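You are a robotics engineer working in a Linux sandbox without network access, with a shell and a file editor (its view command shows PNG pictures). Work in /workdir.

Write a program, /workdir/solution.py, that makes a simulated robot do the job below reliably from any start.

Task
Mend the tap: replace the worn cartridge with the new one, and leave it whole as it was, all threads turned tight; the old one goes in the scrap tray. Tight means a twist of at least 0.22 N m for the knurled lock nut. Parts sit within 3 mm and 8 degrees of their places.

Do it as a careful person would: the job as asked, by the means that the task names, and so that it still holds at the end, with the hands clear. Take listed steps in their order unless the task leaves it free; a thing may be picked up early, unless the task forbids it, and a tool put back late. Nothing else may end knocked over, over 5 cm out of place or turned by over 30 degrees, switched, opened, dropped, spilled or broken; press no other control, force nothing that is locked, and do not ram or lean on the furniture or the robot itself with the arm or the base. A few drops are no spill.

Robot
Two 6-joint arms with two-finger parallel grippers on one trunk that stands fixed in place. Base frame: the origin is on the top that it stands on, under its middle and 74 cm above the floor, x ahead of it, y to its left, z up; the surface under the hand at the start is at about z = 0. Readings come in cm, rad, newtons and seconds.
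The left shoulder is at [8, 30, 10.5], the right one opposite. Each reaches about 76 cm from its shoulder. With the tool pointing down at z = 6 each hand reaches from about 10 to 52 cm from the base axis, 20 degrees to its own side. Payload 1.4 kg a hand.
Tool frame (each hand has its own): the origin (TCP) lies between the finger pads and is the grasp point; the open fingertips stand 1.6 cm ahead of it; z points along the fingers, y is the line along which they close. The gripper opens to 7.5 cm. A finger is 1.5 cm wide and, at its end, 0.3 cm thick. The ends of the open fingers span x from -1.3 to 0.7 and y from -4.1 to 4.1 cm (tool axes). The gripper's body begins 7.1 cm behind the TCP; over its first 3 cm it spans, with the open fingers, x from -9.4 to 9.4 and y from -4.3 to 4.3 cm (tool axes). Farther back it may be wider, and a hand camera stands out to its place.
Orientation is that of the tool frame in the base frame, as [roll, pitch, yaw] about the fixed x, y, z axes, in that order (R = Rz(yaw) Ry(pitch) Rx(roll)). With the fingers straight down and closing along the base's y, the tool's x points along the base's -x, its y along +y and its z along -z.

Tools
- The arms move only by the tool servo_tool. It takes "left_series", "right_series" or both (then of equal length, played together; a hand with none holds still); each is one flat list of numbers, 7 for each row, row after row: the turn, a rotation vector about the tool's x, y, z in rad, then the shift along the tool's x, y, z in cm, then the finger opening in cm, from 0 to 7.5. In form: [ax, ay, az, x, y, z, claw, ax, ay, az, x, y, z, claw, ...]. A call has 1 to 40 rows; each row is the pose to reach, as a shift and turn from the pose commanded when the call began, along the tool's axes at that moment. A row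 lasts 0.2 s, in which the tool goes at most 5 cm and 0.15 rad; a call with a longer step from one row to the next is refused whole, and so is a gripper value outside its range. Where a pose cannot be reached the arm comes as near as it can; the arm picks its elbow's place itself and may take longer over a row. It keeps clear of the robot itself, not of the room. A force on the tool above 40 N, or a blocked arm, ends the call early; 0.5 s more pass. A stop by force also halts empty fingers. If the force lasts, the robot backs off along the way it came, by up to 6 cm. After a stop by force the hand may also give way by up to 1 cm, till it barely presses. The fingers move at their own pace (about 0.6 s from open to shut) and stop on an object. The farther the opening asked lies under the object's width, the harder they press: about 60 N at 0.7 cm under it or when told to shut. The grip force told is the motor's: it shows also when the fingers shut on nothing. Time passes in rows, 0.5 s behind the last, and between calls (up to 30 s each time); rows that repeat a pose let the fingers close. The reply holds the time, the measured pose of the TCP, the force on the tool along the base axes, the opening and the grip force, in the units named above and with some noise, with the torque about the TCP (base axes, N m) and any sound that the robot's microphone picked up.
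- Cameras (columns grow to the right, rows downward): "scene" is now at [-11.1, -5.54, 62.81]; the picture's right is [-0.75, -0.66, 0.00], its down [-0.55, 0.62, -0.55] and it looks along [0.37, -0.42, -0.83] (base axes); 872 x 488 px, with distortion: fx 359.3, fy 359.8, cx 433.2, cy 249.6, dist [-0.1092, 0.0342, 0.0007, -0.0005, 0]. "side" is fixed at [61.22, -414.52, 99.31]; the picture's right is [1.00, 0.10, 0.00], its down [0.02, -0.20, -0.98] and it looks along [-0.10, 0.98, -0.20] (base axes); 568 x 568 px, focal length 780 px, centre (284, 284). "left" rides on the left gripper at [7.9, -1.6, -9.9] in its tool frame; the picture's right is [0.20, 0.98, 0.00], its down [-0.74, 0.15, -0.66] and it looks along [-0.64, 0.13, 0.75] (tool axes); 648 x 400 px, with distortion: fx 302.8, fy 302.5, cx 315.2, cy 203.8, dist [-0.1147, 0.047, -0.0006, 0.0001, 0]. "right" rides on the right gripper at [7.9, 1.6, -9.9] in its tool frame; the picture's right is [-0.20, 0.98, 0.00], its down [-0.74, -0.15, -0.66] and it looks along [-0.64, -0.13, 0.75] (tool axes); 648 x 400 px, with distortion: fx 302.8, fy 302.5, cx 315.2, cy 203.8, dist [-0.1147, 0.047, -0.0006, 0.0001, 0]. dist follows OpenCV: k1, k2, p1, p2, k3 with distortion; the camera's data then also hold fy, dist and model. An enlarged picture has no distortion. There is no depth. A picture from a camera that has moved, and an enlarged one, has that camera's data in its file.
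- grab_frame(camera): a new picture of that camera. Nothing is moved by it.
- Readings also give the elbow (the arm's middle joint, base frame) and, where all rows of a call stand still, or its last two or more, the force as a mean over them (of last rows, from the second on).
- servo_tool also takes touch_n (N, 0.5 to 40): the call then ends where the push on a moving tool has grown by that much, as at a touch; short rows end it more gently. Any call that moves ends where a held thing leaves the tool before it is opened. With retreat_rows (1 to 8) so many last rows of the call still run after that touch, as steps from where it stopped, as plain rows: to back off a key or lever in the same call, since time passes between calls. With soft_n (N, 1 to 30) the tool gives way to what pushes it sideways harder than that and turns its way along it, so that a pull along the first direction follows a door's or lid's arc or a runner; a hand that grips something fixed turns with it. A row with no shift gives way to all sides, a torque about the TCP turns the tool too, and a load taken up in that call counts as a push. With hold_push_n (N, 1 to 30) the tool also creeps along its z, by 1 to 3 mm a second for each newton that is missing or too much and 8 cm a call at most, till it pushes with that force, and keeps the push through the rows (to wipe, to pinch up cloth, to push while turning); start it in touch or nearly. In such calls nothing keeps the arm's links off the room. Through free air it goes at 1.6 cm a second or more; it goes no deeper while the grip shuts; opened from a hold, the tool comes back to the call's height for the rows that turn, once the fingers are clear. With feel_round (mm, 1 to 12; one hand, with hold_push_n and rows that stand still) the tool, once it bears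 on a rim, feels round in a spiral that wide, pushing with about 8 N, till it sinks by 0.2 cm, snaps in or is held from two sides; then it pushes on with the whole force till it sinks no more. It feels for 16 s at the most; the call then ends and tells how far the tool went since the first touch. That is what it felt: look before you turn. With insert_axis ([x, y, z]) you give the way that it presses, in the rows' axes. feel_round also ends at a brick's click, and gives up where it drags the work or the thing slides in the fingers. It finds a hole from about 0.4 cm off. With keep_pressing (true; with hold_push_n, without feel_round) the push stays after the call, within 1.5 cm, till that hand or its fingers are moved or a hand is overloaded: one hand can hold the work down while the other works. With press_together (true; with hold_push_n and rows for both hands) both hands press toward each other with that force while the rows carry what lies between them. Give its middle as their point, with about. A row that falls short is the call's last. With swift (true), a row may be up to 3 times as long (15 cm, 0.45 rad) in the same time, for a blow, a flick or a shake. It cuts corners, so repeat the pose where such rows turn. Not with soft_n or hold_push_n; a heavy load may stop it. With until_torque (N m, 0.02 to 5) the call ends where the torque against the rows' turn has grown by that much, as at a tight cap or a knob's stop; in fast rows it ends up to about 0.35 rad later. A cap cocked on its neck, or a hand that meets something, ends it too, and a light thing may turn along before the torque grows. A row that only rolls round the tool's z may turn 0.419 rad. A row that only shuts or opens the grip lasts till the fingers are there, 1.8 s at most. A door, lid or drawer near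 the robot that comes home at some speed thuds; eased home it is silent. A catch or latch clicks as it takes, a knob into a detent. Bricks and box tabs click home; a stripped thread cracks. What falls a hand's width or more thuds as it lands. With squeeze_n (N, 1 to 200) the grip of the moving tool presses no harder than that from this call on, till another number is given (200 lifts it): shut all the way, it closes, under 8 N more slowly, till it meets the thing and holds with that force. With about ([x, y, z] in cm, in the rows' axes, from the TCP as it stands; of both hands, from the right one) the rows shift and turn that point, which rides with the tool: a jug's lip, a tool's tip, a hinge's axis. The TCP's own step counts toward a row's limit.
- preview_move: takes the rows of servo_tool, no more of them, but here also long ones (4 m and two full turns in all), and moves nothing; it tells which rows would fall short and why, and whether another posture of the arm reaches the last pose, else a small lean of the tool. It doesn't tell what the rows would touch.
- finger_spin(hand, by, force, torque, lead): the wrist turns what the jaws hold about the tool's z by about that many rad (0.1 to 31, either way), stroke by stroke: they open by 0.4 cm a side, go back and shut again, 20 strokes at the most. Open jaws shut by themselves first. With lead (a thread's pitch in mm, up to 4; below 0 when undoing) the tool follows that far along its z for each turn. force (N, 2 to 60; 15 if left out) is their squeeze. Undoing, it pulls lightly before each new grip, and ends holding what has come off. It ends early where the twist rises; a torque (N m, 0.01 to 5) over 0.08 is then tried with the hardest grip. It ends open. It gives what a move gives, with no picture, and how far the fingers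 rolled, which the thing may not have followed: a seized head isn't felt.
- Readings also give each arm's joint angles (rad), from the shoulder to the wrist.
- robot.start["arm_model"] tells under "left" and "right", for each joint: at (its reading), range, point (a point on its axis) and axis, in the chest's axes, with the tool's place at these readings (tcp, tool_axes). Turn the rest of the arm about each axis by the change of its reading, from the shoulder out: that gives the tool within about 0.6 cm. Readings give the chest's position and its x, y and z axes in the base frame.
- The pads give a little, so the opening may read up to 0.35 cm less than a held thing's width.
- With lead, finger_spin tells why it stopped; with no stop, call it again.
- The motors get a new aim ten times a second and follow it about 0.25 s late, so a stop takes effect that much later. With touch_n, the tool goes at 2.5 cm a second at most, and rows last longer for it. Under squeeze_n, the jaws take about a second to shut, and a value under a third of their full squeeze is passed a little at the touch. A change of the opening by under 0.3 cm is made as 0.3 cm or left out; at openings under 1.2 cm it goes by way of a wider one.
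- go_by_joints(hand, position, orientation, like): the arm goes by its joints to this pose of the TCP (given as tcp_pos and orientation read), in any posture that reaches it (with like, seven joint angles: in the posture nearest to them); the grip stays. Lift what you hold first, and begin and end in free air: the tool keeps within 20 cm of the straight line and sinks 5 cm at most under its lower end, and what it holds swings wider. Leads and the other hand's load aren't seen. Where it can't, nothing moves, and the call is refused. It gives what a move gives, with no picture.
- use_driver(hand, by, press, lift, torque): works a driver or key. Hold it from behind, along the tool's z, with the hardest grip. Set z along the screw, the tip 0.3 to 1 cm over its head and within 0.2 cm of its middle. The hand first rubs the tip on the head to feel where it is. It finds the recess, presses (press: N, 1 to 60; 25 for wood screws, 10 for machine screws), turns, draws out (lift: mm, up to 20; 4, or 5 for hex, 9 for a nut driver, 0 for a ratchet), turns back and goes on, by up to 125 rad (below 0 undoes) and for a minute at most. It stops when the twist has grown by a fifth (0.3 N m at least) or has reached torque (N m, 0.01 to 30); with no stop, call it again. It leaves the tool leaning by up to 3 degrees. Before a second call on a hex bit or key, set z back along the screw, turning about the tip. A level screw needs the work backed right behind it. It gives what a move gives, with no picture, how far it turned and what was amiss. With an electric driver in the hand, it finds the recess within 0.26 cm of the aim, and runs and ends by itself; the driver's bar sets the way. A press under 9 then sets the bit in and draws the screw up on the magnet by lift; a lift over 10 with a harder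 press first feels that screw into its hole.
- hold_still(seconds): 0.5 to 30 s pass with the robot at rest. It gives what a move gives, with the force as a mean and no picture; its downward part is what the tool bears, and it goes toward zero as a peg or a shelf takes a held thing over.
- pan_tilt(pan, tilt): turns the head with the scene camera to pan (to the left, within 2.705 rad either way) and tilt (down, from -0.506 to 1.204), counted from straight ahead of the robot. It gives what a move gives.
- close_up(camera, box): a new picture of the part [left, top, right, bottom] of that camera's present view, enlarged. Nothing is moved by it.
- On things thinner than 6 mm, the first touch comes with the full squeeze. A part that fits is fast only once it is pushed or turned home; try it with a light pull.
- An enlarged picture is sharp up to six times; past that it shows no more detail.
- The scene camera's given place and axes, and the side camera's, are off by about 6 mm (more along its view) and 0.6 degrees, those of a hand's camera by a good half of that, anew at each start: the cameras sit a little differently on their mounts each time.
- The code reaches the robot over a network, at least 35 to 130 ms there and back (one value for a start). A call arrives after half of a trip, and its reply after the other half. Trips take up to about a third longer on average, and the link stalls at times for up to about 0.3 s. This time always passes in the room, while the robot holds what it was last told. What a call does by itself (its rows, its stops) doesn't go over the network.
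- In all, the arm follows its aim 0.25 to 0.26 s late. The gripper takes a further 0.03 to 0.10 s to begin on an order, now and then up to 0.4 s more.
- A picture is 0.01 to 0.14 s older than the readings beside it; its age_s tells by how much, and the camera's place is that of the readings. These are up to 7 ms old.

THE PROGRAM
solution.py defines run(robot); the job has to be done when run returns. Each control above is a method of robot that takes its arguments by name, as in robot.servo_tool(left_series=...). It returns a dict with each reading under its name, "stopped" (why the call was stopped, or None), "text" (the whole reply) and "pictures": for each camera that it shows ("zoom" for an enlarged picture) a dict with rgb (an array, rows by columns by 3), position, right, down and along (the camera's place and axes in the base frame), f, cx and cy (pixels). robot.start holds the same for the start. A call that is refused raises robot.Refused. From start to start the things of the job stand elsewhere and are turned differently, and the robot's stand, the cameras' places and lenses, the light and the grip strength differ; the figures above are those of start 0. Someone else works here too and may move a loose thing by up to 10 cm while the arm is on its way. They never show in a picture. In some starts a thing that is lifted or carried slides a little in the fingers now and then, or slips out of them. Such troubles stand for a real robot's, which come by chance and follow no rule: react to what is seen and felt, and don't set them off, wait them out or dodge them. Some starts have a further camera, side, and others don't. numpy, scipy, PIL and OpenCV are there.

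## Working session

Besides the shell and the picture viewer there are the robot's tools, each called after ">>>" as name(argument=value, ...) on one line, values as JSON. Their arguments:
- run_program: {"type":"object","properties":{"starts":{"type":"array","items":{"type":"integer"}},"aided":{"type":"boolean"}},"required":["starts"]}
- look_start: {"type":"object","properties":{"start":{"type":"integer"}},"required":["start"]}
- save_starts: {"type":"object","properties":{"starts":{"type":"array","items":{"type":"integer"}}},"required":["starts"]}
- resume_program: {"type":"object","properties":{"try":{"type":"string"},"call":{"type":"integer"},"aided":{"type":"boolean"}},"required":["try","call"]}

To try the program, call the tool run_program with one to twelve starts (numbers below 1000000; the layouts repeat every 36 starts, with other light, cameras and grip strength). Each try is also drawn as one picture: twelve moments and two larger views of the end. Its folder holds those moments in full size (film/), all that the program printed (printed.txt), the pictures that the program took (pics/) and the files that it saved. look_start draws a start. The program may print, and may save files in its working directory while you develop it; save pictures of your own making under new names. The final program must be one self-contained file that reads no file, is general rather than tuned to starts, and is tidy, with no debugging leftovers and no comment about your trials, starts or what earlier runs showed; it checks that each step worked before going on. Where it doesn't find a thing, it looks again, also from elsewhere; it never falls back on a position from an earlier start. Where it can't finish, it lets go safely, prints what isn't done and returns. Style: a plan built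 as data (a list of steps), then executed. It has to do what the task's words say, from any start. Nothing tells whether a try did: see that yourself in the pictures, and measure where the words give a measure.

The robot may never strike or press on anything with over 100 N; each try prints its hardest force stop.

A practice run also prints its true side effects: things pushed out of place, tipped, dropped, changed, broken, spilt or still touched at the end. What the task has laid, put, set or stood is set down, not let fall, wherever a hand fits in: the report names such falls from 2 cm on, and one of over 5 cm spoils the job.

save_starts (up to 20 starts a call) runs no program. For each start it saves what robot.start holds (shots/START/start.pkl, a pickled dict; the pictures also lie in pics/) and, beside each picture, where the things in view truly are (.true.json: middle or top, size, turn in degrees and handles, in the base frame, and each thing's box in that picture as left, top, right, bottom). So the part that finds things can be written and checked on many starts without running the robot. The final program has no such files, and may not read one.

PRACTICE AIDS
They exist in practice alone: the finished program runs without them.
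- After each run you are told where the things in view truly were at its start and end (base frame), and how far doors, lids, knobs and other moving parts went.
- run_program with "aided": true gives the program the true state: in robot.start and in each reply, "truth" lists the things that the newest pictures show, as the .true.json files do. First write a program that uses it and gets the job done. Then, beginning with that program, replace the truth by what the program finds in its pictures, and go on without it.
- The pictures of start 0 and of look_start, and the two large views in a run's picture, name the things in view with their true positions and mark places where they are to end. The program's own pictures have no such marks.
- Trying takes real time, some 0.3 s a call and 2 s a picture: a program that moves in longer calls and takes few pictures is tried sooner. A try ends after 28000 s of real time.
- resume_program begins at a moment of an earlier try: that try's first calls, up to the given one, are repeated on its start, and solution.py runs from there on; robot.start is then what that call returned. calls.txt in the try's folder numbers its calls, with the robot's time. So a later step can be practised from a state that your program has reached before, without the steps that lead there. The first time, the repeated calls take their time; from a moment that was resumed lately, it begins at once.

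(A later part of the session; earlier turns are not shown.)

```bash
cd /workdir && cp -r src src_v5 && wc -l src/*.py && cat mk.sh && cat src/a_geom.py src/b_parts.py
```

```text
   318 src/a_geom.py
   147 src/b_parts.py
   319 src/c_see.py
   211 src/d_scene.py
   207 src/e_hand.py
   258 src/f_work.py
   342 src/g_handle.py
   315 src/h_job.py
  2117 total
# usage: sh mk.sh [final | exp [state file] | dev [last step [state file]]]
case "$1" in
 final) cat src/*.py > solution.py;;
 exp) cat src/*.py dev.py devrun.py exp.py > solution.py; echo "LAST = 99" >> solution.py
    if [ -n "$2" ]; then echo "RESUME = '$(base64 -w0 $2)'" >> solution.py; else echo "RESUME = None" >> solution.py; fi;;
 *) cat src/*.py dev.py devrun.py > solution.py; echo "LAST = ${2:-99}" >> solution.py
    if [ -n "$3" ]; then echo "RESUME = '$(base64 -w0 $3)'" >> solution.py; else echo "RESUME = None" >> solution.py; fi;;
esac
python3 -m py_compile solution.py && wc -l solution.py
"""Mends the tap: takes it apart, swaps the cartridge and puts it together again.

Lengths are in cm. Wide views find the tap; each hand is calibrated on the tap's board and then measures
the parts by fitting their outlines to its own pictures. PLAN, at the end, lists the steps.
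"""
import collections
import contextlib
import copy
import dataclasses
import functools
import itertools

import cv2
import numpy as np
from numpy.lib.stride_tricks import sliding_window_view
from scipy.ndimage import binary_closing, binary_opening, distance_transform_edt, maximum_filter1d
from scipy.optimize import least_squares
from scipy.spatial import ConvexHull
from scipy.spatial.transform import Rotation

UP = np.array([0.0, 0.0, 1.0])

Fit = collections.namedtuple("Fit", "pose information support")
Sighting = collections.namedtuple("Sighting", "shot screens fits")
Block = collections.namedtuple("Block", "place half rounding top")


# ---------------------------------------------------------------- poses

def rot(vector):
    return cv2.Rodrigues(np.asarray(vector, float))[0]


def rotvec(matrix):
    return Rotation.from_matrix(matrix).as_rotvec()


def unit(v):
    return v / np.maximum(np.linalg.norm(v, axis=-1, keepdims=True), 1e-12)


def wrap(angle, period=2 * np.pi):
    return (angle + period / 2) % period - period / 2


def turn_between(a, b):
    """The shortest rotation that takes direction a to direction b."""
    axis = np.cross(a, b) + [0, 1e-9, 0]
    return rot(unit(axis) * np.arctan2(np.linalg.norm(axis), a @ b))


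def circle(count, radius=1.0, z=0.0):
    angles = np.arange(count) * 2 * np.pi / count
    return np.c_[radius * np.cos(angles), radius * np.sin(angles), np.full(count, z)]


def sphere(count):
    """Directions that are spread evenly all round."""
    k = np.arange(count) + 0.5
    z, around = 1 - 2 * k / count, np.pi * (1 + 5 ** 0.5) * k
    return np.c_[np.sqrt(1 - z * z)[:, None] * np.c_[np.cos(around), np.sin(around)], z]


def corners_of(xs, ys, zs):
    return np.array([(x, y, z) for x in xs for y in ys for z in zs], float)


class Pose:
    """A rigid placement: rotation R and position p (cm)."""

    def __init__(self, R=None, p=(0, 0, 0)):
        self.R = np.eye(3) if R is None else np.array(R, float)
        self.p = np.array(p, float)

    def __matmul__(self, other):
        if isinstance(other, Pose):
            return Pose(self.R @ other.R, self.R @ other.p + self.p)
        return np.asarray(other, float) @ self.R.T + self.p

    def inv(self):
        return Pose(self.R.T, -self.R.T @ self.p)

    def shifted(self, by):
        return Pose(self.R, self.p + by)

    def nudged(self, twist):
        """Turned about its own origin by twist[:3] and shifted by twist[3:], in the outer axes."""
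        return Pose(rot(twist[:3]) @ self.R, self.p + twist[3:])

    def twist_to(self, other):
        return np.r_[rotvec(other.R @ self.R.T), other.p - self.p]

    @property
    def yaw(self):
        return np.arctan2(-self.R[0, 1], self.R[1, 1])

    @property
    def tilt(self):
        return np.arccos(np.clip(self.R[2, 2], -1, 1))


def upright(yaw, p=(0, 0, 0)):
    return Pose(rot(yaw * UP), p)


def pointing_down(yaw, p=(0, 0, 0)):
    return Pose(rot(yaw * UP) @ np.diag([-1.0, 1.0, -1.0]), p)


# ---------------------------------------------------------------- shapes

class Solid:
    """A shape as sampled edges, each with the normals of its two faces."""

    def __init__(self):
        self.edges = np.zeros((0, 13))
        self.tests = []
        self.pieces = []

    def _add(self, point, tangent, normal_a, normal_b, crease):
        columns = np.broadcast_arrays(point, tangent, normal_a, normal_b)
        rows = np.concatenate(columns, axis=-1).reshape(-1, 12)
        self.edges = np.vstack([self.edges, np.c_[rows, np.full(len(rows), crease)]])

    def lathe(self, profile, creases=()):
        """Adds a turned body; profile is its counter-clockwise outline as (radius, height)."""
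        profile = np.array(profile, float)
        step = np.roll(profile, -1, axis=0) - profile
        normals = unit(np.c_[step[:, 1], -step[:, 0]])
        angles = np.arange(72) * np.pi / 36

        def swept(rz, turn=0.0):
            a = angles + turn
            return np.c_[rz[0] * np.cos(a), rz[0] * np.sin(a), np.full(len(a), rz[1])]

        for i, corner in enumerate(profile):
            convex = step[i - 1, 0] * step[i, 1] - step[i - 1, 1] * step[i, 0] > 0
            if corner[0] > 0 and (convex or i in creases):
                self._add(swept(corner), swept((1, 0), np.pi / 2),
                          swept(normals[i - 1]), swept(normals[i]), i in creases)
            length = np.linalg.norm(step[i])
            if normals[i, 0] > 0.1 and length > 0.4:
                for t in np.linspace(0, 1, int(length / 0.15) + 2)[1:-1]:
                    self._add(swept(corner + t * step[i]), swept(step[i] / length),
                              swept(normals[i], -np.pi / 72), swept(normals[i], np.pi / 72), False)

        def inside(points):
            r, z = np.hypot(points[..., 0], points[..., 1]), points[..., 2]
            odd = np.zeros(r.shape, bool)
            for (r0, z0), (dr, dz) in zip(profile, step):
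                if dz:
                    t = (z - z0) / dz
                    odd ^= (t >= 0) & (t < 1) & (r < r0 + t * dr)
            return odd

        self.tests.append(inside)
        points = np.vstack([circle(16, r, z) for r, z in profile if r > 0])
        self.pieces.append(points[ConvexHull(points).vertices])
        return self

    def hull(self, corners, creases=False, spacing=0.12):
        """Adds the convex body that has these corners."""
        corners = np.array(corners, float)
        hull = ConvexHull(corners)
        planes = hull.equations
        for face, others in enumerate(hull.neighbors):
            for k, other in enumerate(others):
                if other > face and planes[face, :3] @ planes[other, :3] < 0.999:
                    a, b = corners[np.delete(hull.simplices[face], k)]
                    t = np.linspace(0, 1, int(np.linalg.norm(b - a) / spacing) + 3)[1:-1, None]
                    self._add(a + t * (b - a), unit(b - a), planes[face, :3], planes[other, :3], creases)
        planes = np.unique(planes.round(6), axis=0)
        self.tests.append(lambda points: np.all(points @ planes[:, :3].T + planes[:, 3] < 0, axis=-1))
        self.pieces.append(corners)
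        return self

    def box(self, xs, ys, zs, creases=False, spacing=0.12):
        return self.hull(corners_of(xs, ys, zs), creases, spacing)

    def inside(self, points):
        return np.any([test(points) for test in self.tests], axis=0)

    def hides(self, points, eye):
        """Which of the points the solid hides from the eye (both in its own frame)."""
        corners, ways = np.vstack(self.pieces), unit(eye - points) + 1e-12
        crossings = np.array([corners.min(axis=0) - points, corners.max(axis=0) - points]) / ways
        enter = np.maximum(crossings.min(axis=0).max(axis=1), 0.08)
        leave = np.minimum(crossings.max(axis=0).min(axis=1), np.linalg.norm(eye - points, axis=1))
        steps = enter[:, None] + np.arange(0, (leave - enter).max(initial=0), 0.12)
        within = steps < leave[:, None]
        within[within] = self.inside((points[:, None] + steps[..., None] * ways[:, None])[within])
        return within.any(axis=1)

    def outline(self, eye):
        """Points and tangents of the edges that show from the eye."""
        point, tangent, normal_a, normal_b = np.split(self.edges[:, :12], 4, axis=1)
        front_a, front_b = (np.sum(n * (eye - point), axis=1) > 0 for n in (normal_a, normal_b))
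        shown = np.flatnonzero((front_a != front_b) | (front_a & front_b & (self.edges[:, 12] > 0)))
        lifted = point[shown] + 0.02 * unit(normal_a[shown] + normal_b[shown])
        shown = shown[~self.hides(lifted, eye)]
        return point[shown], tangent[shown]


# ---------------------------------------------------------------- pictures

class Shot:
    """A picture with its camera model; pose places the camera (x right, y down, z along)."""

    def __init__(self, picture, gain=1.0, camera=None):
        self.gain, self.camera = np.float32(gain), camera
        self.image = picture["rgb"].astype(np.float32) * self.gain
        self.size = np.array(self.image.shape[1::-1])
        self.focal = np.array([picture["f"], picture.get("fy", picture["f"])])
        self.centre = np.array([picture["cx"], picture["cy"]]) - 0.5
        self.dist = np.array(picture.get("dist", np.zeros(5)), float)
        axes = np.column_stack([picture[k] for k in ("right", "down", "along")])
        self.pose = Pose(Rotation.from_matrix(axes).as_matrix(), picture["position"])

    def placed(self, pose):
        moved = copy.copy(self)
        moved.pose = pose
        return moved

    def project(self, points):
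        local = (np.asarray(points, float) - self.pose.p) @ self.pose.R
        depth = np.maximum(local[..., 2], 1e-3)
        x, y = np.clip(local[..., 0] / depth, -9, 9), np.clip(local[..., 1] / depth, -9, 9)
        k1, k2, p1, p2, k3 = self.dist
        r2 = x * x + y * y
        radial = 1 + r2 * (k1 + r2 * (k2 + r2 * k3))
        return np.stack([x * radial + 2 * p1 * x * y + p2 * (r2 + 2 * x * x),
                         y * radial + p1 * (r2 + 2 * y * y) + 2 * p2 * x * y], -1) * self.focal + self.centre

    def rays(self, pixels):
        flat = (np.asarray(pixels, float).reshape(-1, 1, 2) - self.centre) / self.focal
        flat = cv2.undistortPointsIter(flat, np.eye(3), self.dist, None, None, (3, 30, 1e-9)).reshape(-1, 2)
        return unit(np.c_[flat, np.ones(len(flat))] @ self.pose.R.T)

    def at_height(self, pixels, z):
        rays = self.rays(pixels)
        return self.pose.p + rays * ((z - self.pose.p[2]) / rays[:, 2])[:, None]

    def within(self, pixels, margin=0):
        return np.all((pixels >= margin) & (pixels <= self.size - 1 - margin), axis=-1)

    def scale_at(self, point):
        """Pixels per cm at a point."""
        return self.focal[0] / max((point - self.pose.p) @ self.pose.R[:, 2], 1.0)

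    def normals(self, points, tangents):
        pixels = self.project(points)
        along = unit(self.project(points + 0.01 * tangents) - pixels)
        return pixels, np.stack([along[..., 1], -along[..., 0]], -1)

    def covered(self, pieces):
        """Which pixels show one of the convex pieces, each given by its corners."""
        mask = np.zeros(self.image.shape[:2], np.uint8)
        for piece in pieces:
            pixels = np.clip(self.project(np.vstack([piece, (piece + np.roll(piece, 1, 0)) / 2])), -9999, 9999)
            cv2.fillConvexPoly(mask, cv2.convexHull(pixels.round().astype(np.int32)), 1)
        return mask > 0


def sample(image, pixels):
    grid = pixels.reshape(len(pixels), -1, 2).astype(np.float32)
    values = cv2.remap(image, grid[..., 0], grid[..., 1], cv2.INTER_LINEAR, borderMode=cv2.BORDER_REPLICATE)
    return values.reshape(pixels.shape[:-1] + image.shape[2:])


def widened(mask, radius):
    disc = cv2.getStructuringElement(cv2.MORPH_ELLIPSE, (2 * radius + 1,) * 2)
    return cv2.dilate(mask.astype(np.float32), disc)


def profiles(image, pixels, normals, offsets):
    """The image along each normal, averaged over three neighbouring lines."""
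    sideways = np.stack([-normals[:, 1], normals[:, 0]], -1)
    lines = pixels[:, None] + offsets[:, None] * normals[:, None]
    return sum(sample(image, lines + k * sideways[:, None]) for k in (-1, 0, 1)) / 3


def nearest_edges(image, pixels, normals, width, levels=None):
    """Offset along each normal to the most likely edge, and how clear that edge is (0 to 1).

    With levels, only a fall from above the first to below the second counts."""
    reach = int(4 * width) + 8
    offsets = 0.5 * np.arange(-reach, reach + 1)
    values = profiles(image, pixels, normals, offsets).reshape(len(pixels), len(offsets), -1)
    slope = np.linalg.norm(values[:, 7:-3] - values[:, 3:-7], axis=2)
    left, mid, right = slope[:, :-2], slope[:, 1:-1], slope[:, 2:]
    offsets = offsets[6:-6]
    clear = np.where((mid >= left) & (mid > right), mid ** 2 / (mid ** 2 + 14.0 ** 2), 0)
    if levels:
        clear *= (values[:, :-12, 0] > levels[0]) & (values[:, 12:, 0] < levels[1])
    best = np.arange(len(pixels)), np.argmax(clear * np.exp(-0.5 * (offsets / width) ** 2), axis=1)
    bend = np.minimum(left[best] + right[best] - 2 * mid[best], -1e-6)
    return offsets[best[1]] + np.clip(0.25 * (left[best] - right[best]) / bend, -0.5, 0.5), clear[best]


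def solve_pose(shot, pose, points, targets, normals, weights, prior, scale):
    """Moves pose so that its points project onto the lines through targets (robustly).

    prior is (pose, axes, spreads): the spreads of turn and shift along those axes.
    Returns the pose, its information matrix and the misses in pixels."""
    anchor, axes, spreads = prior
    stiff = np.kron(np.eye(2), axes.T) / np.asarray(spreads, float)[:, None]
    for _ in range(5):
        world = pose @ points
        pixels = shot.project(world)
        miss = np.sum((targets - pixels) * normals, axis=1)
        slope = np.stack([np.sum((shot.project(world + 1e-3 * e) - pixels) * normals, axis=1)
                          for e in np.eye(3)], 1) * 1e3
        jacobian = np.c_[np.cross(world - pose.p, slope), slope]
        w = weights / (1 + (miss / scale) ** 2) / (3 * scale) ** 2
        information = jacobian.T @ (w[:, None] * jacobian) + stiff.T @ stiff
        pull = jacobian.T @ (w * miss) + stiff.T @ stiff @ pose.twist_to(anchor)
        pose = pose.nudged(np.linalg.solve(information, pull))
    return pose, information, miss


# ---------------------------------------------------------------- what the things look like

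BENCH_COLOUR = np.array([100, 128, 150], np.float32)
BOARD = np.array([4.49, 9.99, 0.2, 0.67])
BODY_DOTS = np.array([(0, 7.505, 3.557), (0, -7.505, 3.557)])
BODY_TOP, STEM_TOP = 7.1, 11.2
THREAD_LEAD, THREAD_LENGTH = 0.15 / (2 * np.pi), 0.48
TAP_BLOCKS = [(0, (4.5, 10), 0, 0.8), (0, (1.2, 12.3), 0, 0.5), (0, (1.7, 9), 0, 3.56), (-3.2, (3.2, 1.05), 0, 4.2),
              (0, (0, 0), 2.8, 5.8), (0, (0, 0), 2.1, BODY_TOP)]
TRAY = np.array([6.5, 5.5, 2.8])
TRAY_FLOOR = 0.4
FINGER_OUTLINE = np.array([(0.63, 0.63, -0.5), (0.604, 0.278, 1.575), (0.604, 0, 1.575),
                           (-0.47, 0, 1.585), (-1.665, 0, 0.3), (-4.135, 0.16, -2.5)])


@functools.lru_cache(16)
def fingers_solid(opening):
    solid = Solid()
    waist = [(x, y, -0.7) for x in (0.65, -2.6) for y in (0, 0.7)]
    tip = [(x, y, 1.62) for x in (0.65, -0.5) for y in (0, 0.32)] + [(-1.7, 0, 0.3)]
    knee = [(x, y, -2.5) for x in (0.65, -4.2) for y in (0, 1.35)]
    root = [(x, y, z) for x in (0.65, -9.4) for y in (0, 2.4) for z in (-4.4, -6.2)]
    for side in (-1, 1):
        for corners in (tip + waist, waist + knee, knee + root):
            solid.hull((np.array(corners) + [0, opening / 2, 0]) * [1, side, 1], spacing=0.9)
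    return solid.box((-9.4, 0.7), (-4.4, 4.4), (-8.5, -6.1), spacing=1.5)


def hand_points(opening):
    """Points on the gripper, its camera and the wrist, in the tool's frame; all but the tips with a margin."""
    finger = [(0.6, 0.3, 1.6), (-0.5, 0.3, 1.6), (-1.7, 0.5, 0.3), (0.6, 0.7, -0.7), (-2.9, 0.9, -1.0),
              (-4.2, 1.4, -2.3), (0.7, 1.6, -3), (-6.7, 2, -3.6), (-9.8, 2.4, -3.9), (-9.8, 0, -3.9), (0.9, 2.5, -5.4)]
    fingers = [(x, side * (y + opening / 2), z) for x, y, z in finger for side in (-1, 1)]
    palm = corners_of(np.linspace(-9.6, 1, 6), (-2.2, 0, 2.2), [-5.8])
    camera = np.vstack([corners_of([x], np.linspace(-3.2, 3.2, 4), [z])
                        for x, z in ((3, -8), (5, -9), (7.2, -8.9), (9.4, -8.8), (10.8, -10.6))])
    wrist = np.vstack([circle(8, 5, -13), circle(12, 11, -15)[3:10]]) - [4.4, 0, 0]
    return np.vstack([fingers, palm, camera, wrist])


def cartridge_body():
    return Solid().lathe([(0, 0), (1.58, 0), (1.75, 0.17), (1.75, 3.4), (1.65, 3.5), (1.2, 3.5),
                          (1.2, 5.54), (1.09, 5.65), (0, 5.65)], creases=(5,))


def with_keys(solid):
    """Adds the cartridge's square stem and its two lugs."""
    solid.box((-0.445, 0.445), (-0.445, 0.445), (5.55, 7.6), spacing=0.07)
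    for side in (-1, 1):
        solid.box((-0.235, 0.235), (1.6 * side, 2.045 * side), (2.66, 3.48), spacing=0.07)
    return solid


def lever_solid():
    hub = [(0.5, 0), (2.1, 0), (2.1, 2.56), (1.79, 2.86), (0, 2.86), (0, 1.9), (0.5, 1.9)]
    handle = [(x, side * y, z) for side in (-1, 1) for x, low, high in ((-1.2, 1.99, 2.66), (-9.14, 3.1, 3.81))
              for y, z in ((0.79, low), (0.94, low + 0.15), (0.94, high - 0.15), (0.79, high))]
    return Solid().lathe(hub, creases=(0, 1)).hull(handle, spacing=0.2)


@dataclasses.dataclass(eq=False)
class Part:
    """A part of the tap; its frame has the origin under its axis and, when fitted, the tap's axes."""

    name: str
    solid: Solid
    colour: str
    width: float            # across the fingers
    waist: tuple            # the heights between which it has that width
    grip: float             # height of the TCP over its foot
    seat: float             # height of its foot when it is fitted
    entry: float            # height of its foot where the close fit begins
    keyed: bool = False
    dots: tuple = ()

    def __post_init__(self):
        self.corners = np.vstack(self.solid.pieces)
        low, high = self.corners.min(axis=0), self.corners.max(axis=0)
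        self.radius, self.height, self.middle = high[1], high[2], (low + high) / 2
        points = np.random.default_rng(0).uniform(low, high, (1500, 3))
        self.filling = points[self.solid.inside(points)][:200]
        self.opening, self.least_opening = min(self.width + 2.0, 7.5), self.width + 1.0
        self.clear = BODY_TOP if self.keyed else STEM_TOP       # height of its foot when just free of the tap
        self.pinch = np.mean(self.waist) * UP


CARTRIDGE_BODY, CARTRIDGE_KEYS = cartridge_body(), with_keys(Solid())
TAP_BODY = (Solid().lathe([(0, 0), (2.8, 0), (2.8, 5.8), (2.1, 5.8), (2.1, 7.1), (1.7, 7.1), (1.7, 3.5), (0, 3.5)])
            .box((-1.6, 1.6), (-8.9, 8.9), (0.7, 3.4), spacing=2))
CARTRIDGE = dict(solid=with_keys(cartridge_body()), width=2.4, waist=(3.6, 5.5), grip=5.35, seat=3.6, entry=BODY_TOP,
                 keyed=True)
WORN = Part("worn cartridge", colour="tan", **CARTRIDGE)
NEW = Part("new cartridge", colour="blue", **CARTRIDGE)
NUT = Part("lock nut", Solid().lathe([(2.16, 0.08), (2.24, 0), (2.38, 0), (2.45, 0.08), (2.45, 1.45), (2.37, 1.53),
                                      (1.315, 1.53), (1.255, 1.47), (1.255, 1.22), (2.16, 1.22)], creases=(0, 2, 9)),
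           "brass", width=4.9, waist=(0, 1.53), grip=1.85, seat=5.92, entry=8.05)
RING = Part("red ring", Solid().lathe([(1.34, 0), (1.62, 0), (1.7, 0.08), (1.7, 0.85), (1.62, 0.93), (1.34, 0.93),
                                       (1.26, 0.85), (1.26, 0.08)]),
            "red", width=3.4, waist=(0, 0.93), grip=1.75, seat=7.45, entry=9.25)
DOME = Part("dome", Solid().lathe([(2.52, 0), (2.8, 0), (2.8, 1.92), (1.595, 3.25), (1.275, 3.25), (1.26, 3.1),
                                   (2.5, 1.8)], creases=(0, 1, 2, 3, 4, 6)),
            "chrome", width=5.6, waist=(0, 1.92), grip=1.95, seat=5.8, entry=7.45)
LEVER = Part("lever", lever_solid(), "chrome", width=4.2, waist=(0, 2.56), grip=2.2, seat=9.3, entry=STEM_TOP,
             dots=((0, 0.8, 2.864), (0, -0.8, 2.864)))


def side_rests(part):
    """Directions in the part's frame that point up when it lies on its side."""
    return unit(np.array([(-0.13, 1, 0), (-0.13, -1, 0)])) if part is LEVER else circle(60)


def head_rest(part):
    """The direction in the part's frame that points up when it lies upside down."""
    return unit(np.array([-0.09 * (part is LEVER), 0, -1]))


def flat_rests(part):
    return np.array([UP, head_rest(part), *side_rests(part)])


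def white_balance(shot):
    """The channel gains that bring the bench top in front of the robot to BENCH_COLOUR."""
    pixels = shot.project([(x, y, 0) for x in range(4, 41) for y in range(-50, 51)])
    colours = sample(shot.image, pixels[shot.within(pixels)]) + 1
    bluish = (colours[:, 1] > 50) & (colours[:, 2] > 1.05 * colours[:, 0]) & (colours[:, 2] < 2.4 * colours[:, 0])
    return BENCH_COLOUR / np.median(colours[bluish], axis=0) if bluish.sum() > 30 else 1.0


def coloured(image, name):
    """Which pixels of a white-balanced image have the named colour."""
    r, g, b = np.moveaxis(image + 1, -1, 0)
    if name == "bench":
        return (np.abs(np.log(b / r) - 0.42) < 0.2) & (np.abs(np.log(g / r) - 0.26) < 0.12) & (g > 42) & (g < 190)
    if name == "benchlike":
        return (np.abs(np.log(b / r) - 0.42) < 0.26) & (np.abs(np.log(g / r) - 0.26) < 0.16) & (g > 22)
    if name == "red":
        return (r - g) / (r + g + 30) > 0.33
    yellowness = (r - b) / (r + b + 30)
    if name == "blue":
        return (yellowness < -0.4) & (b > 1.4 * g)
    if name == "chrome":
        return (yellowness > -0.3) & (yellowness < 0.15) & ~coloured(image, "bench")
    if name == "tan":
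        return (yellowness > 0.05) & (yellowness < 0.3) & (g > 0.78 * r)
    return (g > 0.55 * r) & (g < 0.95 * r) & (yellowness > (0.39 if name == "brass" else 0.15))
```

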